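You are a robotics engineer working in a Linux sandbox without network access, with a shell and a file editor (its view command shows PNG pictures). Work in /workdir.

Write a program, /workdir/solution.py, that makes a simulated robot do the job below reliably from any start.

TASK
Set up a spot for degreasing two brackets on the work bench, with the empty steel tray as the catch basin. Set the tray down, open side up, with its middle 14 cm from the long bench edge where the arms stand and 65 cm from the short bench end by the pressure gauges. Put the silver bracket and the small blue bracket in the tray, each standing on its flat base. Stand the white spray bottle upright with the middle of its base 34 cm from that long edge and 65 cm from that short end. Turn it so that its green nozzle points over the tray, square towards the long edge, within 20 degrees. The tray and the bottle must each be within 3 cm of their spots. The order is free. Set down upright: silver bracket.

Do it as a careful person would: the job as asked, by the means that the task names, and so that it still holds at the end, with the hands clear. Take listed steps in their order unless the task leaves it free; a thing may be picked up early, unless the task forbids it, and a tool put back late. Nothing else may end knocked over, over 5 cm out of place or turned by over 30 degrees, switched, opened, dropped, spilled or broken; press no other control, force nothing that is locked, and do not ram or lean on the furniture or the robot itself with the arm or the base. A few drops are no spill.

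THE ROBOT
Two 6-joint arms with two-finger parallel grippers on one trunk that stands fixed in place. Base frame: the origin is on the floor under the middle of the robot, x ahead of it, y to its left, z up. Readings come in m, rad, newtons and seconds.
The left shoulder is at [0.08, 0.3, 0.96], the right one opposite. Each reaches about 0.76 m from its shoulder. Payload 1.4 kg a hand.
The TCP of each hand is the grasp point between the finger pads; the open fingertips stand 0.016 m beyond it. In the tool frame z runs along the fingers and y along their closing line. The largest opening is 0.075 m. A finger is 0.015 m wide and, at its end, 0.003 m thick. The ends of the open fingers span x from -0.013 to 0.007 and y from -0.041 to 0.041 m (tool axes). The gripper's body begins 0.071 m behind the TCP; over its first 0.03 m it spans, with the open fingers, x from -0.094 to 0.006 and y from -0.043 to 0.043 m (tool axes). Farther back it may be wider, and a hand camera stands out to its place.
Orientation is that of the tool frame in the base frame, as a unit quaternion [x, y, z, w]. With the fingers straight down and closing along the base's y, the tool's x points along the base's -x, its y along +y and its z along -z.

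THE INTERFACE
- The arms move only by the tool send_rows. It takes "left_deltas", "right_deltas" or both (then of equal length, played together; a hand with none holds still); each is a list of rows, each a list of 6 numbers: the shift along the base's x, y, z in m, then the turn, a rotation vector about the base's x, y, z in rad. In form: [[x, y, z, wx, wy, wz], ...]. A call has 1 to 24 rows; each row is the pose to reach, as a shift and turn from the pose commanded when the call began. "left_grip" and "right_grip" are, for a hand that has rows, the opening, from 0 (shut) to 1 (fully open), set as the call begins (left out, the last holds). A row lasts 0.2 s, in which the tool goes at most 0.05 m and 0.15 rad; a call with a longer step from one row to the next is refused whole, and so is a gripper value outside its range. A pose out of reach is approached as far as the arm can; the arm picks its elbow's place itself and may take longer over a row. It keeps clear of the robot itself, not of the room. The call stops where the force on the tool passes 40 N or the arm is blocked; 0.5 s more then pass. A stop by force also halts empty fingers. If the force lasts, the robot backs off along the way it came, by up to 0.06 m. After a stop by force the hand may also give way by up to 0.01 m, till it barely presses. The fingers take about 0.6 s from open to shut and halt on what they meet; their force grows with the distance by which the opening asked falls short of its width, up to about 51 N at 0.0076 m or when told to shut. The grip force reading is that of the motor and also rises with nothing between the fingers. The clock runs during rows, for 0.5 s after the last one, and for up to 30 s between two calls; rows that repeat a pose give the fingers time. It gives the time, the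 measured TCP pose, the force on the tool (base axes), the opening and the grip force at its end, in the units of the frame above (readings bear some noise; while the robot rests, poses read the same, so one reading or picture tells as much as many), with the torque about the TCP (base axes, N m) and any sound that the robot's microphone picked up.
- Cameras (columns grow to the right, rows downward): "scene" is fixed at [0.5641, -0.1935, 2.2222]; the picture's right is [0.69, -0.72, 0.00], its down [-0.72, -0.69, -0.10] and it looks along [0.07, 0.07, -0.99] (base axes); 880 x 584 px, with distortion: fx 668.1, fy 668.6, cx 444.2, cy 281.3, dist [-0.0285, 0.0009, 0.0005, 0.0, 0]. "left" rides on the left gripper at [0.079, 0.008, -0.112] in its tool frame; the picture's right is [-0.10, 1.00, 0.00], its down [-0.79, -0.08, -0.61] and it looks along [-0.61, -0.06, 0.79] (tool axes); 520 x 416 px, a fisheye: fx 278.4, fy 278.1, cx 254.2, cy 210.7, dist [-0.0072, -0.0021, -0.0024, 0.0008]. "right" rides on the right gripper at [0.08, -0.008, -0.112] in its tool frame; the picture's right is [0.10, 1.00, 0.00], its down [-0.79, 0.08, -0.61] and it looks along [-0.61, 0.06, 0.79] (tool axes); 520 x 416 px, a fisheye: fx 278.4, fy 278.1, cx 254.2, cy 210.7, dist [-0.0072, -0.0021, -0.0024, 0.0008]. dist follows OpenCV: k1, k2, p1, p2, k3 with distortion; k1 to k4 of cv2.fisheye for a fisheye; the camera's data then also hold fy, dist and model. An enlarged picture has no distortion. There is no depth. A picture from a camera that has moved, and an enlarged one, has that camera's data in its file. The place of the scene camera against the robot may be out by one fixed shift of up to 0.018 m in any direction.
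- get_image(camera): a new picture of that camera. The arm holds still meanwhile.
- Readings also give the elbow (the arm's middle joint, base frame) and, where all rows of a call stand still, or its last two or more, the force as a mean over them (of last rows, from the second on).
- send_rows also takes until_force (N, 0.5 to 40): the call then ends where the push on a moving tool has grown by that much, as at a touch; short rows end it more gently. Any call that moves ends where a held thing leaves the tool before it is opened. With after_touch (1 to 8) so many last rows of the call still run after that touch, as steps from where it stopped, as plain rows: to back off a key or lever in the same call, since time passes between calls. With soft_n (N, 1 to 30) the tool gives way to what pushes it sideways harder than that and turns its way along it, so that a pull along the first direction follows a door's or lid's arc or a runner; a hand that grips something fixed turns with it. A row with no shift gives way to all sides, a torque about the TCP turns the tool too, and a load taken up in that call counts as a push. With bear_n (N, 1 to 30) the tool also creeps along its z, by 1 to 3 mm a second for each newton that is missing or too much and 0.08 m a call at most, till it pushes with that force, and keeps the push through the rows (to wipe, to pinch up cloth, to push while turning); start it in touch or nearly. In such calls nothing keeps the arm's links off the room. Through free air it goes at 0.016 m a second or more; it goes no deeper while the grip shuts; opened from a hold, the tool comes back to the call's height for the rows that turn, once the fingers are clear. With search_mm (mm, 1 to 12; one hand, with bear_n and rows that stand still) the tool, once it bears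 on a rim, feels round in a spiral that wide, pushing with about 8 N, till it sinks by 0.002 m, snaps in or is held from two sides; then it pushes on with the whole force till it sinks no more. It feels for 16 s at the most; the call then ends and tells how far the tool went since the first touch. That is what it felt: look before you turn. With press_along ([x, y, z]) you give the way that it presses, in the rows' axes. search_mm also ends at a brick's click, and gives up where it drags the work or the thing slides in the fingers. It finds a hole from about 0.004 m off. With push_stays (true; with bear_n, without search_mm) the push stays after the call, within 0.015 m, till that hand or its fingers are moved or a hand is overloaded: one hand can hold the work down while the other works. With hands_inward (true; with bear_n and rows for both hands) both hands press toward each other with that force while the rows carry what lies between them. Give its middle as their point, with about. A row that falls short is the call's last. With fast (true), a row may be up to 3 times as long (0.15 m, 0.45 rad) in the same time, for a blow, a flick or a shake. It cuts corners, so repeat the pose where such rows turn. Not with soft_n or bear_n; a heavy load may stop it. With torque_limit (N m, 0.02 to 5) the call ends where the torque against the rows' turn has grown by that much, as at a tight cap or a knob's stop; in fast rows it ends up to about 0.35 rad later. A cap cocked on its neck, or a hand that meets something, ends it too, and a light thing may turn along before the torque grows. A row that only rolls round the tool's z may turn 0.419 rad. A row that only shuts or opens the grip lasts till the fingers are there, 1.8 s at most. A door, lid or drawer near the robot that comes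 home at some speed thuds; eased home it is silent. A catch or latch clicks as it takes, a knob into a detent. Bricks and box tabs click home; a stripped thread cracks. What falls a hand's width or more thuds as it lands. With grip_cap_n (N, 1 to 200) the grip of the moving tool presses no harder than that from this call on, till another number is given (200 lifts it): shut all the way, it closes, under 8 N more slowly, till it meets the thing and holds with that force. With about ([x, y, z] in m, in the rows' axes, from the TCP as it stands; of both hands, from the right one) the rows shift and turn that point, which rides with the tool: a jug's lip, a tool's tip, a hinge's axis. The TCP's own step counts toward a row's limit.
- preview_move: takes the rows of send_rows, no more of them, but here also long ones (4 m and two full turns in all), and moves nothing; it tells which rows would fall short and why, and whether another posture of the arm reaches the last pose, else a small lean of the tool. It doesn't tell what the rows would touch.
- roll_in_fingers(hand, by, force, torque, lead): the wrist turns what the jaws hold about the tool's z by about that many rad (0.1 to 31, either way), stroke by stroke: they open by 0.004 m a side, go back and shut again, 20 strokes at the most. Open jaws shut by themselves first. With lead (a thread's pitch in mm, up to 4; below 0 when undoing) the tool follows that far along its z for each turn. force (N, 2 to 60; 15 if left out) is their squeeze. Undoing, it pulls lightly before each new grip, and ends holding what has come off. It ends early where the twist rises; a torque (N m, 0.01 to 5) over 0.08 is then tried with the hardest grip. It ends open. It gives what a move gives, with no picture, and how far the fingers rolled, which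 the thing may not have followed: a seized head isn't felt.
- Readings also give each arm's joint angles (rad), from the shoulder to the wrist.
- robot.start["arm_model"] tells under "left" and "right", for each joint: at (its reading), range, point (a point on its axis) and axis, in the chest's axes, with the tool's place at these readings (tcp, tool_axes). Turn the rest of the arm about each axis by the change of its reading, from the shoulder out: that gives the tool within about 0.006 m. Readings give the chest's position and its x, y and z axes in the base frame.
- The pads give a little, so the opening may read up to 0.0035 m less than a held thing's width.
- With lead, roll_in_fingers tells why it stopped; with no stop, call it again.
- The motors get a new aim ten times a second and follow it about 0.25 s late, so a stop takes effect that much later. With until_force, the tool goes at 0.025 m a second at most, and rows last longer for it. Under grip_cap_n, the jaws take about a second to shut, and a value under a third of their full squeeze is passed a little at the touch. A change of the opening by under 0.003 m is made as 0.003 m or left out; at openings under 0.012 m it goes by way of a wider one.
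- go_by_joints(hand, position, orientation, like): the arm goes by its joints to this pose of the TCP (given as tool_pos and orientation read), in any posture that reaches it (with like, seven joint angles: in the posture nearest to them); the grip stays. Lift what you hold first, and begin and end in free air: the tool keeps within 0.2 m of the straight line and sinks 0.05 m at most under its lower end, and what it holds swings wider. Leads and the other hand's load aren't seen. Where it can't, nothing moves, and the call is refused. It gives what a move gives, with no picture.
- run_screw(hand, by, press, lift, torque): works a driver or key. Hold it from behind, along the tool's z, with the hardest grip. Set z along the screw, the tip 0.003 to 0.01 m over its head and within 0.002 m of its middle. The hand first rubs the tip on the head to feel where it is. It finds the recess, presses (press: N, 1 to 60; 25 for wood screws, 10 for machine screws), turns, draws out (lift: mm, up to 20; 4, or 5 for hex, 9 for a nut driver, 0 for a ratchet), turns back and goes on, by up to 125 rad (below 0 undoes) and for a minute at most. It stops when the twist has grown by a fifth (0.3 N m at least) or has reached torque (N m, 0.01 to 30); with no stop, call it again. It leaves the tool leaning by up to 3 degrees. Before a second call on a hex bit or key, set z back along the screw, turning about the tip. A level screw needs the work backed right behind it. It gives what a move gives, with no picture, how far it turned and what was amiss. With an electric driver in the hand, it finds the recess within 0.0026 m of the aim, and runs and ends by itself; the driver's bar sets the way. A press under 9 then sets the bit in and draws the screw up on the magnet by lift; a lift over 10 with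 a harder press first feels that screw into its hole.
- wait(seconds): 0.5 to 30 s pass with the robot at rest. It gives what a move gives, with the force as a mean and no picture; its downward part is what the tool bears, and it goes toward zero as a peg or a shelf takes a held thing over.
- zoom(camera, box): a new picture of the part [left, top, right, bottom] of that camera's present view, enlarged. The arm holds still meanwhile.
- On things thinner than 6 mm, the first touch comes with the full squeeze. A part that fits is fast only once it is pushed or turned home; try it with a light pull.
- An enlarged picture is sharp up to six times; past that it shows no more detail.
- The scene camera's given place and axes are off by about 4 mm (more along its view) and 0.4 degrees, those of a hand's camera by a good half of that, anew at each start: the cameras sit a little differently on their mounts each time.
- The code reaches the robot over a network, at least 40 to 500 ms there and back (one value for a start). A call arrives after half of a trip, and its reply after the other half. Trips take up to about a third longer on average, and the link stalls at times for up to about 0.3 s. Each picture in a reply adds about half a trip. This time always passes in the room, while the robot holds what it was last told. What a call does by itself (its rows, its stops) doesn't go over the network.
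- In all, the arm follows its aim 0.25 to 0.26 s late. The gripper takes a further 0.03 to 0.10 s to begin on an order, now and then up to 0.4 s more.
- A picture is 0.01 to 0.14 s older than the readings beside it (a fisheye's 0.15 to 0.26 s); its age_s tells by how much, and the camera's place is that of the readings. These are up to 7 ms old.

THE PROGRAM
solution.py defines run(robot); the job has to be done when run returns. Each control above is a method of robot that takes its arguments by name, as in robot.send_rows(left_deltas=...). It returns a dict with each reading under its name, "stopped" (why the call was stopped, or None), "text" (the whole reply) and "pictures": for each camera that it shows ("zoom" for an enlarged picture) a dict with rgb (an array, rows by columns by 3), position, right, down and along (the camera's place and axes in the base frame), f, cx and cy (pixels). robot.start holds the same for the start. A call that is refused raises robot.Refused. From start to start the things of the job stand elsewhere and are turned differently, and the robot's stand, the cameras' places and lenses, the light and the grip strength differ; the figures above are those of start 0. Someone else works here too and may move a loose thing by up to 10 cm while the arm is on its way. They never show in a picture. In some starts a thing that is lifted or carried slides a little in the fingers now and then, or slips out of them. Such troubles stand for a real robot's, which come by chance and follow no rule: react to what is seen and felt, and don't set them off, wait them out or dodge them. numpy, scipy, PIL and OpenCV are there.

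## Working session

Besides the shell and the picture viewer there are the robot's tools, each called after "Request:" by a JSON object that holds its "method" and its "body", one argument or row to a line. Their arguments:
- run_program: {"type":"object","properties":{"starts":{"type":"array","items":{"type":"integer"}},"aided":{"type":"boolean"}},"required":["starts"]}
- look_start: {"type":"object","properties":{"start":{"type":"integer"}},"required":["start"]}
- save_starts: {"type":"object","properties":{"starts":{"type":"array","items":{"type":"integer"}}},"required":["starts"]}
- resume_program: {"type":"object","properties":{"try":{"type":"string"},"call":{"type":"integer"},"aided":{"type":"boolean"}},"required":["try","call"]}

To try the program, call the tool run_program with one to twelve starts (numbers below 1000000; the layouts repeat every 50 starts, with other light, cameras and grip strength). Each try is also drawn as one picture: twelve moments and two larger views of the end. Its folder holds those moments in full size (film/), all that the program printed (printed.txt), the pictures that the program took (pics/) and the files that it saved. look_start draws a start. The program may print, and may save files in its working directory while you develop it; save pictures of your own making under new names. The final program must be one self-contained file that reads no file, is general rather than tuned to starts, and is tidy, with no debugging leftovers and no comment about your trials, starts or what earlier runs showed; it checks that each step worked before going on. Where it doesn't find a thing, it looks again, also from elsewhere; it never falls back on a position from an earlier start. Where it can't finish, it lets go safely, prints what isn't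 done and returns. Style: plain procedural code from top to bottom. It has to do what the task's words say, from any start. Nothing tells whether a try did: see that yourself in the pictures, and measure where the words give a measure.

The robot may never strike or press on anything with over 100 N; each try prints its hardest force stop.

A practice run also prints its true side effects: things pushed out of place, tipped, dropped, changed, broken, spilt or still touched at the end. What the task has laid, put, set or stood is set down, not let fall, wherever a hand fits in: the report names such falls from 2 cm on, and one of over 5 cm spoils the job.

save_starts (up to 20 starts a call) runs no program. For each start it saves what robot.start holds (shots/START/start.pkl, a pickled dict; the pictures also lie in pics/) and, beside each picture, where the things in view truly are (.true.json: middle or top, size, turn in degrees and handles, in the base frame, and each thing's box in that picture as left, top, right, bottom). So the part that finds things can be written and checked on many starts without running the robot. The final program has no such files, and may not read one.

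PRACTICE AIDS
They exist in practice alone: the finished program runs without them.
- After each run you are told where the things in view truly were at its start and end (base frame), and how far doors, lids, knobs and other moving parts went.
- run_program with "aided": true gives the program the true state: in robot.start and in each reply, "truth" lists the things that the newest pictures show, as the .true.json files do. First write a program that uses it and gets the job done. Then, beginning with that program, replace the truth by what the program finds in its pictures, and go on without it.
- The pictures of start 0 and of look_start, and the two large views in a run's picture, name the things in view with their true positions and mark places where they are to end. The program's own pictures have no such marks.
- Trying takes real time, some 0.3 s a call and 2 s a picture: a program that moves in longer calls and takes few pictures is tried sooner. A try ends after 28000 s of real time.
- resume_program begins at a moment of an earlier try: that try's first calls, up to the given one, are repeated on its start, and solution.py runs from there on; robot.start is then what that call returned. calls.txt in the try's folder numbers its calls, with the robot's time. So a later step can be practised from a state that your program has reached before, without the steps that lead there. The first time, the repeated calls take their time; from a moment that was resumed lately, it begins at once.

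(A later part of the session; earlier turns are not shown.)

```bash
cd /workdir/dev; cat src/30_arm.py src/40_plan.py
```

```text
# ---------------------------------------------------------------- the arms and the room they need

# Joints are heading, shoulder, elbow bend, wrist pitch, wrist yaw and roll.
UPPER_ARM, FOREARM, FOREARM_KINK, WRIST_LINK = 0.264, 0.2522, 0.2402, 0.074
WRIST_TO_TCP = np.array([0.0441, 0, 0.1663])
LINK_TO_TOOL = pose(turn=(0, np.pi / 2, 0))
JOINT_LOW = np.array([-1.5, -1.45, -9.0, -1.536, -1.536, -2.059])
JOINT_HIGH = np.array([1.5, 2.05, 2.8, 1.536, 1.536, 2.059])
CAMERA = np.array([0.079, 0, -0.112])


def arm_base(hand):
    return np.array([0.06, 0.3 if hand == "left" else -0.3, 0.96])


def arm_frames(hand, joints):
    """Poses of the elbow, the wrist and the tool."""
    heading, shoulder, bend, pitch, yaw, roll = np.moveaxis(joints, -1, 0)
    elbow = (pose(arm_base(hand), vector(0, 0, heading)) @ pose((0.02, 0, 0), vector(0, shoulder, 0))
             @ pose((0, 0, UPPER_ARM), vector(0, bend, 0)))
    wrist = elbow @ pose((0, 0, FOREARM), vector(0, FOREARM_KINK - np.pi / 2 + pitch, 0))
    tool = wrist @ pose((WRIST_LINK, 0, 0), vector(0, 0, yaw)) @ pose(turn=vector(roll, 0, 0))
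    return elbow, wrist, tool @ LINK_TO_TOOL @ pose(WRIST_TO_TCP)


def jacobian(hand, joints):
    tools = arm_frames(hand, joints + 1e-4 * np.vstack([np.zeros(6), np.eye(6)]))[2]
    return np.array([twist(tools[0], tool) for tool in tools[1:]]).T / 1e-4


def solve_arm(hand, tools):
    """Joints for tool poses, and the strain there: 0 when easy, infinite when out of reach."""
    centre = tools[..., :3, 3] - tools[..., :3, :3] @ WRIST_TO_TCP - arm_base(hand)
    heading = np.arctan2(centre[..., 1], centre[..., 0])
    link = pose(turn=vector(0, 0, -heading)) @ tools @ LINK_TO_TOOL.T
    dip = np.arctan2(-link[..., 2, 0], link[..., 0, 0])
    out = np.hypot(centre[..., 0], centre[..., 1]) - 0.02 - WRIST_LINK * np.cos(dip)
    up = centre[..., 2] + WRIST_LINK * np.sin(dip)
    span = np.hypot(out, up)
    bend = np.arccos(np.clip((span ** 2 - UPPER_ARM ** 2 - FOREARM ** 2) / (2 * UPPER_ARM * FOREARM), -1, 0.985))
    shoulder = np.arctan2(out, up) - np.arctan2(FOREARM * np.sin(bend), UPPER_ARM + FOREARM * np.cos(bend))
    joints = np.stack([heading, shoulder, bend, wrap(dip - shoulder - bend - FOREARM_KINK + np.pi / 2),
                       np.arcsin(np.clip(link[..., 1, 0], -1, 1)), np.arctan2(-link[..., 1, 2], link[..., 1, 1])], -1)
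    spare_turn = np.minimum(joints - JOINT_LOW, JOINT_HIGH - joints)
    spare_reach = UPPER_ARM + FOREARM - span
    strain = (2 * (ramp(spare_turn, 0.3, 0) ** 2).sum(-1) + 3 * ramp(spare_reach, 0.035, 0) ** 2
              + 2 * ramp(abs(joints[..., 4]), 0.7, 1.4) ** 2)
    return joints, np.where((spare_turn.min(-1) > 0.05) & (spare_reach > 0.003) & (abs(joints[..., 4]) < 1.35), strain, np.inf)


def hand_balls(opening):
    """Balls (x, y, z, radius) in the tool frame that fill the hand."""
    balls = []
    for z, back, thick in ((0.014, -0.013, 0.003), (0.004, -0.018, 0.006), (-0.008, -0.024, 0.011), (-0.022, -0.032, 0.016),
                           (-0.04, -0.045, 0.022), (-0.06, -0.075, 0.03)):
        for x in np.linspace(back + thick / 2, 0.007 - thick / 2, 3):
            balls += [(x, side * (opening + thick) / 2, z, thick / 2) for side in (-1, 1)]
    wide = max(0.028, opening / 2 + 0.022)
    balls += [(x, y, -0.087, 0.016) for x in (-0.079, -0.044, -0.009) for y in np.linspace(-wide, wide, 5)]
    balls += [(-0.044, 0, z, 0.036) for z in (-0.125, -0.166)]
    balls += [(*CAMERA, 0.016), (0.05, 0, -0.123, 0.008), (0.02, 0, -0.134, 0.008)]
    return np.array(balls)


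def arm_balls(hand, tools, opening):
    """Centres and radii of balls that fill the hand, the wrist and the forearm."""
    balls = hand_balls(opening)
    elbow, wrist, _ = arm_frames(hand, solve_arm(hand, tools)[0])
    centres = [apply(tools, balls[:, :3]), apply(wrist, np.array([(0, 0, 0), (WRIST_LINK, 0, 0.06)])),
               apply(elbow, vector(0, 0, np.linspace(0, 0.2, 4)))]
    return np.concatenate(centres, -2), np.r_[balls[:, 3], np.full(6, 0.042)]


def thing_balls(name):
    """Points along the edges of a thing's boxes."""
    points = []
    for low, high in SHAPES[name]["boxes"]:
        x, y = (np.linspace(a, b, int((b - a) / 0.025) + 2) for a, b in zip(low[:2], high[:2]))
        points.append(block(x, y, (low[2], high[2])))
    return np.vstack(points)


def box_gap(points, low, high):
    beyond = np.maximum(np.subtract(low, points), points - high)
    return np.linalg.norm(np.maximum(beyond, 0), axis=-1) + np.minimum(beyond.max(-1), 0)


def gap_to_things(world, centres, radii, ignore):
    """Per ball: the distance to the job's things and to whatever else is on the bench."""
    local = apply(np.linalg.inv(world["bench"]), centres)
    gaps = np.full(centres.shape[:-1], 0.1)
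    for height, distances in world["clutter"]:
        level = at(distances, local[..., 1::-1] / CLUTTER_CELL + CLUTTER_BORDER)
        above = local[..., 2] - height
        gaps = np.minimum(gaps, np.where(above > 0, np.hypot(np.maximum(level, 0), above), level) - radii)
    for name, place in world["places"].items():
        if name in ignore:
            continue
        local = apply(np.linalg.inv(place), centres)
        near = (np.hypot(local[..., 0], local[..., 1]) < SHAPES[name]["radius"] + 0.1) & (local[..., 2] < SHAPES[name]["height"] + 0.1)
        gap = np.min([box_gap(local[near], low, high) for low, high in SHAPES[name]["boxes"]], 0)
        gaps[near] = np.minimum(gaps[near], gap - np.broadcast_to(radii, near.shape)[near])
    return gaps


def arm_gap(world, hand, tools, opening, ignore=()):
    """The least distance from an arm to anything. The fingertips may come close to the bench."""
    centres, radii = arm_balls(hand, tools, opening)
    gaps = gap_to_things(world, centres, radii, ignore)
    bench = box_gap(apply(np.linalg.inv(world["bench"]), centres), (0, 0, -1), (BENCH_DEPTH, BENCH_LENGTH, 0))
    trunk = np.minimum(box_gap(centres, (-0.3, -0.48, 0), (0.14, 0.48, 0.92)),
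                       box_gap(centres, arm_base(hand) - (0.05, 0.05, 0.1), arm_base(hand) + (0.07, 0.05, 0.05)))
    fingertip = np.arange(len(radii)) < 18
    return np.minimum(gaps, np.minimum(bench + 0.014 * fingertip, trunk) - radii).min(-1)


def crowding(gap):
    """The cost of passing something at this distance."""
    return np.where(gap > -0.002, 4 * ramp(gap, 0.022, 0.002) ** 2 + 6 * ramp(gap, 0.004, -0.002), np.inf)


CLUTTER_CELL, CLUTTER_BORDER = 0.004, 25


def map_clutter(view, bench):
    """Distance maps to everything on the bench that the view leaves uncovered, as (height, map).

    Heights can't be seen from above: small things count as low, large equipment as tall.
    """
    size = (BENCH_DEPTH, BENCH_LENGTH)
    other = from_above(view, (view["thing"] * view["open"]).astype(np.float32), bench, size, CLUTTER_CELL) > 0.3
    other[:3] = False
    other = cv2.morphologyEx(np.pad(other, CLUTTER_BORDER).astype(np.uint8), cv2.MORPH_OPEN, np.ones((2, 2)), anchor=(0, 0))
    _, labels, stats, _ = cv2.connectedComponentsWithStats(other)
    area = stats[:, cv2.CC_STAT_AREA][labels] * other * CLUTTER_CELL ** 2
    maps = []
    for height, taken in ((0.045, area > 1.5e-4), (0.33, area > 60e-4)):
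        outside, inside = (cv2.distanceTransform(mask.astype(np.uint8), cv2.DIST_L2, 5) for mask in (~taken, taken))
        maps.append((height, np.minimum(outside - inside, 1000) * CLUTTER_CELL))
    return maps


# ---------------------------------------------------------------- planning

FINGERS_DOWN = pose(turn=(0, np.pi, 0))
LIFTS = np.array([0.016, 0.042, 0.056, 0.075])
CARRY_HEIGHTS = {BOTTLE: np.zeros(1), TRAY: LIFTS, SILVER: LIFTS, BLUE: LIFTS}


def leaning(heading, pitch, lean=0.0):
    """A tool pointing down, pitched towards a heading and leaned sideways."""
    return pose(turn=(0, 0, heading)) @ pose(turn=(lean, 0, 0)) @ pose(turn=(0, -pitch, 0)) @ FINGERS_DOWN


def pinch(spot, tip_height, turn, opening):
    """A tool whose fingertips stand over a spot with their lowest corner at a height."""
    corners = apply(turn, block((-0.013, 0.007), (-opening / 2, opening / 2), (0.016,)))
    middle = apply(turn, np.array([(-0.004, 0, 0.002)]))[0]
    return pose((spot[0] - middle[0], spot[1] - middle[1], tip_height - corners[:, 2].min())) @ turn


def list_grasps(name):
    """Ways to hold a thing, in its own frame.

    Each has the tool's pose, the opening, a cost, the angle by which the shutting fingers
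    turn the thing, and whether they hold it upright.
    """
    grasps = []
    if name == BOTTLE:
        for pitch, skew in grid(np.radians((88, 94, 100, 106)), np.radians((-10, 0, 10))):
            tool = pose((0.004, 0, 0.2)) @ leaning(np.pi + skew, pitch)
            grasps.append((tool, 0.075, 0.3 * abs(pitch - 1.64) + 8 * abs(skew), 0.0, True))
    elif name == TRAY:
        walls = [((along, side * 0.0598), 0.0, 0.3 + 20 * abs(along)) for side in (-1, 1) for along in (-0.06, -0.03, 0, 0.03, 0.06)]
        walls += [((side * 0.0972, along), np.pi / 2, 1.5 + 30 * abs(along)) for side in (-1, 1)
                  for along in (-0.034, -0.027, -0.014, 0, 0.014, 0.027, 0.034)]
        for spot, heading, cost in walls:
            for flip, pitch, opening in grid((0, np.pi), np.radians((-24, -12, 0, 12, 24, 35, 44, 50, 54, 57)), (0.036, 0.024)):
                tool = pinch(spot, np.interp(pitch, (0.87, 1.0), (0.007, 0.011)), leaning(heading + flip, pitch), opening)
                grasps.append((tool, opening, cost + 0.8 * (pitch - 0.2) ** 2 + 80 * (0.036 - opening), 0.0, True))
    else:
        for flip, pitch, skew, lean, opening in grid((0, np.pi), np.radians((-36, -24, -12, 0, 12, 24, 35, 45, 52, 57)),
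                                                     np.radians((-40, -25, -10, 0, 10, 25, 40)),
                                                     np.radians((-24, -16, -8, 0, 8, 16, 24)), (0.052, 0.068)):
            if opening < 0.06 and (abs(skew) > 0.2 or abs(lean) > 0.2):
                continue
            tool = pinch((0, 0), 0.009, leaning(flip + skew, pitch, lean), opening)
            cost = 0.8 * (pitch - 0.2) ** 2 + 5 * abs(skew) + 12 * abs(lean)
            grasps.append((tool, opening, cost, skew, abs(lean) < 0.2))
    tools, openings, costs, turns, upright = (np.array(column) for column in zip(*grasps))
    return {"tools": tools, "holds": pose(turn=vector(0, 0, -turns)) @ tools, "openings": openings, "costs": costs, "upright": upright}


GRASPS = {BOTTLE: list_grasps(BOTTLE), TRAY: list_grasps(TRAY)}
GRASPS[SILVER] = GRASPS[BLUE] = list_grasps(SILVER)
STAND_OFFS = {BOTTLE: (0.125, 0.085, 0.04), TRAY: (0.085, 0.04), SILVER: (0.09, 0.045), BLUE: (0.09, 0.045)}
RELEASE_OPENINGS = {BOTTLE: 0.075, TRAY: 0.03, SILVER: 0.046, BLUE: 0.046}


def backed_off(tools, distance):
    return tools @ pose(vector(0, 0, -np.asarray(distance)))


def approach_lines(name, tools):
    """Tool poses along the straight way in to each grasp; the new axis comes last but two."""
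    return backed_off(tools[..., None, :, :], np.linspace(0, STAND_OFFS[name][0], 5))


def reach_cost(name, hand, tools):
    """The strain of reaching a grasp along its line and of lifting from it."""
    poses = np.stack([tools, pose((0, 0, LIFTS[0])) @ tools, backed_off(tools, STAND_OFFS[name][0])], -3)
    return solve_arm(hand, poses)[1] @ (0.6, 0.3, 0.1)


def pick_costs(world, name, hand):
    grasps = GRASPS[name]
    tools = world["places"][name] @ grasps["tools"]
    costs = grasps["costs"] + reach_cost(name, hand, tools)
    for opening in np.unique(grasps["openings"]):
        some = np.isfinite(costs) & (grasps["openings"] == opening)
        if some.any():
            costs[some] += crowding(arm_gap(world, hand, approach_lines(name, tools[some]), opening).min(-1))
    return costs


def in_tray(world, name, border=0.0):
    """Whether a bracket's plate lies inside the tray's walls, with a border to spare."""
    if TRAY not in world["places"] or name not in world["places"]:
        return False
    corners = apply(np.linalg.inv(world["places"][TRAY]) @ world["places"][name], SHAPES[name]["parts"][0])
    return bool((abs(corners[:, :2]) < (0.097 - border, 0.059 - border)).all())


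def riders(world, name):
    """What moves along when a thing is moved."""
    return [name] + [other for other in BRACKETS if name == TRAY and in_tray(world, other, -0.01)]


def spot_pose(world, name):
    if name == BOTTLE:
        return world["bench"] @ pose((*BOTTLE_SPOT, 0), (0, 0, np.pi))
    return world["bench"] @ pose((*TRAY_SPOT, 0), (0, 0, np.pi / 2))


def final_places(world, name):
    """The places in which a thing is done, and a cost for each."""
    if name == BOTTLE:
        short, turn = grid((0, 0.004, 0.008, 0.012, 0.016, 0.02), np.radians((-6, 0, 6))).T
        return spot_pose(world, name) @ pose(vector(short, 0, 0), vector(0, 0, turn)), 130 * short + 5 * abs(turn)
    if name == TRAY:
        turn = np.arange(24) * np.pi / 12
        return spot_pose(world, name) @ pose(turn=vector(0, 0, turn)), 6 * abs(wrap(turn, np.pi))
    along, turn = grid((-0.052, -0.044, -0.03, 0.03, 0.044, 0.052), np.arange(24) * np.pi / 12).T
    local = pose(vector(along, 0, TRAY_FLOOR), vector(0, 0, turn))
    corners = apply(local, SHAPES[name]["parts"][0])
    room = np.minimum(((0.094, 0.057) - abs(corners[..., :2])).min((1, 2)), 2 * abs(corners[..., 0]).min(1) + 0.004)
    return world["places"][TRAY] @ local, crowding(room)


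def resting_places(world, name, final):
    """Free places on the bench from which the next grasp finishes the job, and a cost for each."""
    x, y, turn = grid(np.arange(SHAPES[name]["radius"] * 0.7 + 0.03, 0.3, 0.04), np.arange(0.35, 1.35, 0.04), np.arange(12) * np.pi / 6).T
    places = world["bench"] @ pose(vector(x, y, 0), vector(0, 0, turn))
    onward = np.full(len(places), np.inf)
    grasps = GRASPS[name]
    plain = np.flatnonzero(grasps["upright"] & (grasps["costs"] < grasps["costs"].min() + (0.5 if name in BRACKETS else 1.6)))
    for hand in HANDS:
        tools = grasps["holds"][plain]
        finish = (reach_cost(name, hand, final[0][:, None] @ tools) + final[1][:, None]).min(0) + grasps["costs"][plain]
        for index in np.argsort(finish)[:12]:
            onward = np.minimum(onward, finish[index] + reach_cost(name, hand, places @ tools[index]))
    for other in (BOTTLE, TRAY):
        if other != name:
            onward[apart(places, spot_pose(world, other)) < SHAPES[name]["radius"] + SHAPES[other]["radius"] + 0.02] = np.inf
    onward[apart(places, world["places"][name]) < 0.03] += 3
    useful = np.isfinite(onward)
    return places[useful], 5 + onward[useful] + 2 * apart(places[useful], final[0][0])


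def set_down_cost(world, name, hand, grasp, places):
    """The crowding met in setting a thing down at each place, opening the hand and backing off."""
    lines = approach_lines(name, places @ grasp)
    moving = riders(world, name)
    hand_gap = arm_gap(world, hand, lines, RELEASE_OPENINGS[name], moving).min(-1)
    own_gap = gap_to_things(world, apply(places, thing_balls(name)), 0.0, moving).min(-1)
    return crowding(hand_gap) + crowding(own_gap)


def plan_carry(world, name, hand, grasp, start, goal):
    """The lowest, freest way to carry a held thing from over one place to over another, or None."""
    moving, heights = riders(world, name), CARRY_HEIGHTS[name]
    own = thing_balls(name) - (0, 0, 0.008 if name == TRAY else 0)
    opening = 0.004 if name == TRAY else 0.03

    def gaps(places):
        return np.minimum(arm_gap(world, hand, places @ grasp, opening, moving),
                          gap_to_things(world, apply(places, own), 0.0, moving).min(-1))

    a, b = start[:2, 3], goal[:2, 3]
    share = np.linspace(0, 1, int(np.linalg.norm(b - a) / 0.018) + 7)
    sideways = (b - a)[::-1] * (1, -1) / max(np.linalg.norm(b - a), 1e-6)
    turn = wrap(yaw_of(goal) - yaw_of(start))
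    least_at_start = min(gaps(start) - 0.004, 0.006)
    best, best_cost = None, np.inf
    for aside, where, sweep in [(aside, where, sweep) for aside in (0, -0.05, 0.05, -0.1, 0.1, -0.16, 0.16)
                                for where in ((0.5, 0.15, 0.85) if aside else (0.5,))
                                for sweep in (turn, turn - np.copysign(2 * np.pi, turn))]:
        detour = 5 * abs(aside) + 0.2 * abs(sweep)
        if detour >= best_cost:
            continue
        xy = a + share[:, None] * (b - a) + np.interp(share, (0, where, 1), (0, aside, 0))[:, None] * sideways
        places = standing(xy[:, :1], xy[:, 1:], yaw_of(start) + share[:, None] * sweep, heights)
        strain = solve_arm(hand, places @ grasp)[1]
        if not np.isfinite(strain.min(1)).all():
            continue
        gap = gaps(places)
        least = np.minimum(least_at_start + 0.25 * np.linalg.norm(xy - a, axis=1), 0.006)[:, None]
        costs = 0.2 * strain + np.where(gap > least, 4 * ramp(gap, 0.018, 0.002) ** 2, np.inf) + 30 * (heights - heights[0])
        level = np.pad(costs.argmin(1), 1)
        steps = np.arange(len(share))
        raised = np.maximum.reduce([level[:-2], level[1:-1], level[2:]])
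        level = np.where(np.isfinite(costs[steps, raised]), raised, level[1:-1])
        cost = detour + costs[steps, level].mean() + 0.5 * costs[steps, level].max()
        if cost < best_cost:
            best, best_cost = places[steps, level], cost
    return best, best_cost


def plan_transfer(world, name, targets, is_final, avoid=()):
    """The best hand, grasp and target for one pick and set-down, or None.

    targets are places with costs. Grasps that hold a thing tilted only serve to bring it nearer.
    """
    places, place_costs = targets
    grasps, start = GRASPS[name], world["places"][name]
    options = []
    for hand in HANDS:
        costs = pick_costs(world, name, hand)
        for failed in avoid:
            costs[failed["index"] % len(costs)] += 2.0 * (failed["name"] == name and failed["hand"] == hand)
        for index in np.argsort(costs)[:24]:
            if np.isfinite(costs[index]):
                total = (costs[index] + place_costs + reach_cost(name, hand, places @ grasps["holds"][index])
                         + 0.15 * abs(wrap(yaw_of(places) - yaw_of(start))) + np.where(is_final & ~grasps["upright"][index], np.inf, 0))
                options.append((total.min(), hand, index, total))
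    best, best_cost, carries = None, np.inf, 0
    for least, hand, index, total in sorted(options, key=lambda option: option[0]):
        if least >= best_cost - 0.3 or (best and carries >= 6) or carries >= 16:
            break
        tool, hold = grasps["tools"][index], grasps["holds"][index]
        few = np.argsort(total)[:150]
        few = few[np.isfinite(total[few])]
        total = total[few] + set_down_cost(world, name, hand, hold, places[few])
        if total.min() >= best_cost - 0.3:
            continue
        target = few[total.argmin()]
        carries += 1
        path, cost = plan_carry(world, name, hand, hold, start @ tool @ np.linalg.inv(hold), places[target])
        if total.min() + cost < best_cost:
            best_cost = total.min() + cost
            best = {"name": name, "hand": hand, "index": index, "grasp": tool, "hold": hold, "opening": grasps["openings"][index],
                    "target": places[target], "final": bool(is_final[target]), "cost": best_cost, "path": path}
    return best


def plan_towards_goal(world, name, avoid):
    final = final_places(world, name)
    plan = plan_transfer(world, name, final, np.ones(len(final[0]), bool), avoid)
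    if plan is None or plan["cost"] > 8:
        resting = resting_places(world, name, final)
        relay = plan_transfer(world, name, resting, np.zeros(len(resting[0]), bool), avoid) if len(resting[0]) else None
        if relay and (plan is None or relay["cost"] < plan["cost"]):
            return relay
    return plan


def without(world, names):
    return dict(world, places={name: place for name, place in world["places"].items() if name not in names})


def swept_room(world, plan):
    """Centres and radii of balls that fill the room which a plan needs."""
    ends = np.array([world["places"][plan["name"]] @ plan["grasp"], plan["target"] @ plan["hold"]])
    tools = np.vstack([*approach_lines(plan["name"], ends), plan["path"] @ plan["hold"]])
    centres, radii = arm_balls(plan["hand"], tools, plan["opening"])
    own = apply(plan["path"], thing_balls(plan["name"])).reshape(-1, 3) - (0, 0, LIFTS[0])
    return np.vstack([centres.reshape(-1, 3), own]), np.r_[np.tile(radii, len(tools)), np.zeros(len(own))]


def plan_clearing(world, plan, others, avoid):
    """A plan that moves one of the other things out of the way of a plan, or None."""
    centres, radii = swept_room(world, plan)
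    for name in others:
        alone = dict(world, places={name: world["places"][name]}, clutter=[])
        if gap_to_things(alone, centres, radii, ()).min() > 0.004:
            continue
        low = centres[:, 2] - radii < BENCH_TOP + SHAPES[name]["height"] + 0.015
        settled = dict(world, places={**world["places"], TRAY: spot_pose(world, TRAY)})
        places, costs = resting_places(world, name, final_places(settled, name))
        room = cKDTree(centres[low, :2]).query(places[:, :2, 3])[0] - SHAPES[name]["radius"]
        costs = costs + crowding(room - 0.02)
        if np.isfinite(costs).any():
            clearing = plan_transfer(world, name, (places, costs), np.zeros(len(places), bool), avoid)
            if clearing:
                return clearing
    return None


def plan_next(world, undone, failures, moves):
    """The next transfer: bottle and tray come first, and what is in their way is moved aside."""
    ready = [name for name in undone if name in world["places"] and (name not in BRACKETS or TRAY not in undone)]
    if ready and ready[0] in BRACKETS:
        plans = [plan for plan in (plan_towards_goal(world, name, failures) for name in ready) if plan]
        return min(plans, key=lambda plan: plan["cost"], default=None)
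    for name in ready:
        plan = plan_towards_goal(world, name, failures)
        if plan is None or plan["cost"] > 9 or plan["path"][:, 2, 3].max() > BENCH_TOP + 0.045:
            others = [other for other in (*BRACKETS, TRAY) if other in world["places"] and other not in riders(world, name)
                      and moves[other] < 3 and (plan is None or other in BRACKETS)]
            free = plan_towards_goal(without(world, others), name, failures)
            if free and (plan is None or free["cost"] < plan["cost"] - 1):
                plan = plan_clearing(world, free, others, failures) or plan
        if plan:
            return plan
    return None


def plan_transit(world, hand, start, goal, opening):
    """Tool poses that take the empty hand to a pose by its joints, clear of everything; or None."""
    ends = solve_arm(hand, np.array([start, goal]))[0]
    end_gaps = arm_gap(world, hand, np.array([start, goal]), opening)
    share = np.linspace(0, 1, 17)[:, None]
    random = np.random.default_rng(0)
    best, best_cost = None, np.inf
    for spread, count in ((0, 1), (0.3, 60), (0.6, 120), (0.9, 200)):
        via = ends[0] + random.uniform(0.5 - spread / 2, 0.5 + spread / 2, (count, 6)) * (ends[1] - ends[0])
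        via += spread * random.normal(size=(count, 6)) * (0.4, 0.7, 0.7, 0.7, 0.4, 0.3) - spread * np.array([0, 0.5, 0, 0, 0, 0])
        via = np.clip(via, np.maximum(JOINT_LOW + 0.1, (-9, -1.1, 0.3, -9, -1.2, -9)), np.minimum(JOINT_HIGH - 0.1, (9, 9, 9, 9, 1.2, 9)))[:, None]
        joints = np.concatenate([ends[0] + share * (via - ends[0]), via + share[1:] * (ends[1] - via)], 1)
        tools = arm_frames(hand, joints)[2]
        travel = np.cumsum(np.linalg.norm(np.diff(tools[..., :3, 3], axis=1, prepend=tools[:, :1, :3, 3]), axis=-1), 1)
        wanted = np.minimum.reduce([np.full(travel.shape, 0.04), end_gaps[0] - 0.004 + 0.2 * travel,
                                    end_gaps[1] - 0.004 + 0.2 * (travel[:, -1:] - travel)])
        lacking = np.maximum(wanted - arm_gap(world, hand, tools, opening), 0).max(1)
        costs = np.where(lacking < 0.02, 100 * lacking + travel[:, -1] + 0.1 * abs(np.diff(joints, axis=1)).sum((1, 2)), np.inf)
        if costs.min() < best_cost:
            best, best_cost = tools[costs.argmin()], costs.min()
            if lacking[costs.argmin()] < 0.003:
                break
    return best
```

```bash
cd /workdir/dev; cat src/50_move.py src/60_look.py
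```

```text
# ---------------------------------------------------------------- moving

PARK = {hand: pose(arm_base(hand), (0, 0, heading)) @ pose((0.22, 0, 0.14)) @ leaning(0, np.radians(45))
        for hand, heading in zip(HANDS, (0.55, -0.55))}
FULL_OPENING = 0.075
BRISK, CAREFUL, SLOW = (0.04, 0.11, 14), (0.02, 0.08, 4), (0.012, 0.05, 3)  # shift and turn per row, rows per call

# Per joint: its stiffness, and the most that its command may run ahead of it.
STIFFNESS = np.array([80, 80, 80, 10, 10, 10])
MOST_LEAD = np.array([0.04, 0.05, 0.05, 0.1, 0.08, 0.08])


def read_pose(world, hand):
    reading = world["reading"]
    return pose(reading[hand + "_tool_pos"], Rotation.from_quat(reading[hand + "_orientation"]).as_rotvec())


def read_joints(world, hand):
    return solve_arm(hand, read_pose(world, hand))[0]


def tool_pose(world, hand):
    """Where the tool truly is, as far as the errors of the joints' readings are known."""
    return arm_frames(hand, read_joints(world, hand) - world["misread"][hand])[2]


def grip_width(world, hand):
    return world["reading"][hand + "_gripper_width"]


def send(world, hand, rows, opening):
    """Play rows with one hand. Returns why the call was stopped, or None."""
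    arguments = {hand + "_deltas": np.asarray(rows, float).tolist()}
    if opening is not None:
        arguments[hand + "_grip"] = float(np.clip(opening / FULL_OPENING, 0, 1))
    world["reading"] = world["robot"].send_rows(**arguments)
    if world["reading"]["stopped"]:
        world["aim"][hand] = read_joints(world, hand)
    return world["reading"]["stopped"]


def resample(poses, pace, gentle_ends):
    """Poses along a path, one for each row."""
    poses = np.array(poses)
    turns = Rotation.from_matrix(poses[:, :3, :3])
    lengths = np.maximum(np.linalg.norm(np.diff(poses[:, :3, 3], axis=0), axis=1) / pace[0],
                         (turns[1:] * turns[:-1].inv()).magnitude() / pace[1])
    marks = np.r_[0, np.cumsum(lengths + 1e-6)]
    speeds = np.ones(int(marks[-1]) + 1)
    if gentle_ends:
        speeds = np.r_[0.6, speeds[1:], 0.4]
    times = np.minimum(marks[-1] * np.cumsum(speeds) / speeds.sum(), marks[-1])
    return pose(vector(*(np.interp(times, marks, poses[:, axis, 3]) for axis in range(3))), Slerp(marks, turns)(times).as_rotvec())


def follow(world, hand, path, pace, opening=None, lift=None):
    """Take the tool through a list of poses. Returns why it was stopped, or None.

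    The joints are soft, so their commands run ahead: by what they were last seen to lag or,
    where lift is given, by what pulls upward with that force.
    """
    poses = resample([tool_pose(world, hand), *path], pace, False)
    for leg in np.array_split(poses, -(-len(poses) // pace[2])):
        aims = solve_arm(hand, leg)[0] + world["misread"][hand]
        if lift is None:
            aims += np.clip(world["aim"][hand] - read_joints(world, hand), -MOST_LEAD, MOST_LEAD)
        else:
            aims += [lift * jacobian(hand, joints)[2] / STIFFNESS for joints in aims]
        aims = np.clip(aims, JOINT_LOW, JOINT_HIGH)
        commands = arm_frames(hand, np.vstack([world["aim"][hand], aims]))[2]
        rows = [twist(commands[0], command) for command in resample(commands, pace, True)]
        if len(rows) > 24:
            return "the arm has fallen behind"
        world["aim"][hand] = aims[-1]
        stopped = send(world, hand, rows, opening)
        if stopped:
            return stopped
    return None


def settle(world, hand, goal, tries):
    """Go straight to a pose, and go on till the tool is there. Returns why it was stopped, or None."""
    for _ in range(tries):
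        error = twist(tool_pose(world, hand), goal)
        if abs(error[2]) < 0.002 and np.linalg.norm(error[:3]) < 0.003 and np.linalg.norm(error[3:]) < 0.025:
            break
        stopped = follow(world, hand, [goal], SLOW)
        if stopped:
            return stopped
    return None


def set_opening(world, hand, opening):
    return send(world, hand, np.zeros((4, 6)), opening)


def go_to(world, hand, goal, opening):
    """Take the empty hand to a pose through free air. Returns what went wrong, or None."""
    path = plan_transit(world, hand, tool_pose(world, hand), goal, opening)
    if path is None:
        return "there is no free way for the arm"
    return follow(world, hand, path[1:], BRISK, opening)


def park(world, hand):
    """Take a hand off the bench and out of the scene camera's sight."""
    for _ in range(4):
        tool = tool_pose(world, hand)
        if np.linalg.norm(tool[:3, 3] - PARK[hand][:3, 3]) < 0.03 or not go_to(world, hand, PARK[hand], grip_width(world, hand)):
            return
        follow(world, hand, [pose((-0.015, 0, 0.05)) @ tool_pose(world, hand)], CAREFUL)


def raise_and_park(world, hand):
    """The first move, made before anything is known: up above the bench top, then back."""
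    world["aim"][hand] = read_joints(world, hand)
    tool = tool_pose(world, hand)
    lifted = pose((0, 0, max(BENCH_TOP + 0.11 - tool[2, 3], 0))) @ tool
    ends = solve_arm(hand, np.array([lifted, PARK[hand]]))[0]
    follow(world, hand, arm_frames(hand, np.linspace(ends[0], ends[1], 12))[2], BRISK)
# ---------------------------------------------------------------- looking

SURE = 0.66  # a fit from above that is this good ends the search
LEAST_FROM_ABOVE = {BOTTLE: 0.5, TRAY: 0.5, SILVER: 0.6, BLUE: 0.6}
LEAST_FROM_HAND = 0.47

# Spreads of what is misread: the scene camera's shift in x and y, then the left and the right arm's joints.
FIRST_DOUBT = np.diag(np.r_[0.012, 0.012, np.tile((0.018, 0.032, 0.028, 0.028, 0.032, 0.035), 2)] ** 2)
SIGHTING_NOISE = np.array([0.005, 0.005, 0.004, 0.022, 0.022, 0.035])


def cover_arms(world, view):
    for hand in HANDS:
        centres, radii = arm_balls(hand, tool_pose(world, hand), grip_width(world, hand))
        sizes = radii * view["f"] / np.linalg.norm(centres - view["position"], axis=1)
        for (u, v), size in zip(project(view, centres), sizes):
            cv2.circle(view["open"], (int(u), int(v)), int(1.2 * size) + 3, 0, -1)


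def scene_view(world, picture):
    view = analyse(corrected(picture, world["correction"]))
    cover_arms(world, view)
    return view


def hand_view(world, hand):
    tool = tool_pose(world, hand)
    picture = world["robot"].get_image(camera=hand)["pictures"][hand]
    view = analyse(corrected(picture, tool @ np.linalg.inv(read_pose(world, hand))))
    cover(view, [apply(tool, part) for side in (-1, 1) for part in finger_outline(side, grip_width(world, hand))], 3)
    return view


def zoom_in(world, name, guess):
    """Look for a thing near a guess in an enlarged picture of the scene. Returns its place and a quality."""
    shape, scene = SHAPES[name], world["scene"]
    reach = shape["radius"] + 0.05
    corners = project(scene, guess[:3, 3] + block((-reach, reach), (0,), (0, shape["height"])))
    middle = (corners.min(0) + corners.max(0)) / 2
    size = np.array(scene["open"].shape[::-1])
    half = min(max(np.linalg.norm(corners - middle, axis=1).max(), 40), size[1] / 2)
    middle = np.clip(middle, half, size - half)
    box = np.r_[middle - half, middle + half].round().astype(int).tolist()
    view = scene_view(world, world["robot"].zoom(camera="scene", box=box)["pictures"]["zoom"])
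    for other, place in world["places"].items():
        if other not in (name, TRAY):
            cover_thing(view, other, place)
    place, quality = search_near(shape, view, guess, guess[:3, 3], on_bench(3.0 if name in BRACKETS else 0.25))
    return resting(world, name, place), quality


def still_there(world, name):
    """Whether the scene camera shows a thing in its known place."""
    place, quality = zoom_in(world, name, world["places"][name])
    return quality > LEAST_FROM_ABOVE[name] and apart(place, world["places"][name]) < 0.008


def resting(world, name, place):
    """A thing's place made upright, on the bench or on the tray's floor."""
    level = standing(place[0, 3], place[1, 3], yaw_of(place))
    if name in BRACKETS and in_tray(dict(world, places={**world["places"], name: level}), name, -0.01):
        level[2, 3] += TRAY_FLOOR
    return level


def find_from_above(world, name, expected):
    """Check the likely places of a thing in enlarged pictures. Returns its place or None."""
    best, best_quality = None, LEAST_FROM_ABOVE[name]
    tried = []
    for guess in ([] if expected is None else [expected]) + search_bench(name, world["scene"], world["bench"])[:6]:
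        if any(apart(guess, other) < 0.015 for other in tried) or len(tried) > 4:
            continue
        tried.append(guess)
        place, quality = zoom_in(world, name, resting(world, name, guess))
        if quality > best_quality:
            best, best_quality = place, quality
        if quality > SURE:
            break
    return best


def survey(world):
    """Find the things and everything else on the bench in the scene camera's pictures."""
    view = world["scene"] = scene_view(world, world["robot"].get_image(camera="scene")["pictures"]["scene"])
    expected, world["places"] = world["places"], {}
    for name in (BOTTLE, TRAY, BLUE, SILVER):
        place = find_from_above(world, name, expected.get(name))
        if place is not None:
            world["places"][name] = place
            if name != TRAY:
                cover_thing(view, name, place)
    for name, place in world["places"].items():
        cover(view, [apply(place, part) for part in SHAPES[name]["parts"]], 4)
    world["clutter"] = map_clutter(view, world["bench"])


def locate_bench(world):
    """Find the bench in the scene camera's picture. Returns whether that worked."""
    for _ in range(3):
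        found = find_bench(scene_view(world, world["robot"].get_image(camera="scene")["pictures"]["scene"]))
        if found:
            world["bench"], world["correction"], world["end_seen"] = found
            return True
    return False


def misread_slope(world, hand):
    """How each thing that may be misread displaces what a hand camera sees."""
    slope = np.zeros((6, 14))
    slope[:2, :2] = np.eye(2)
    first = 2 + 6 * HANDS.index(hand)
    slope[:, first:first + 6] = jacobian(hand, read_joints(world, hand))
    return slope


def sighting_spread(world, hand):
    """The covariance between where a hand camera sees a thing and where the scene camera does."""
    slope = misread_slope(world, hand)
    return slope @ world["doubt"] @ slope.T + np.diag(SIGHTING_NOISE ** 2)


def calibrate(world, hand, name, seen):
    """Learn from a sighting how the joints and the scene camera are misread (a Kalman step).

    Returns the sighting as it reads after that.
    """
    tool, slope = tool_pose(world, hand), misread_slope(world, hand)
    surprise = twist(tool, seen @ np.linalg.inv(world["places"][name]) @ tool)
    gain = world["doubt"] @ slope.T @ np.linalg.inv(sighting_spread(world, hand))
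    world["doubt"] = world["doubt"] - gain @ slope @ world["doubt"]
    shift, left, right = np.split(gain @ surprise, (2, 8))
    world["misread"] = {"left": world["misread"]["left"] + left, "right": world["misread"]["right"] + right}
    move = pose((*shift, 0))
    world["correction"], world["bench"] = move @ world["correction"], move @ world["bench"]
    world["scene"] = corrected(world["scene"], move)
    world["places"] = {other: move @ place for other, place in world["places"].items()}
    return tool_pose(world, hand) @ np.linalg.inv(tool) @ seen


def sight(world, hand, name, guess, slack, held=None):
    """Look for a thing near a guess with a hand camera. Returns its place or None."""
    view = hand_view(world, hand)
    if held:
        cover_thing(view, held, world["places"][held])
    place, quality = search_near(HAND_SHAPES[name], view, guess, tool_pose(world, hand)[:3, 3], slack)
    return place if quality > LEAST_FROM_HAND else None
```

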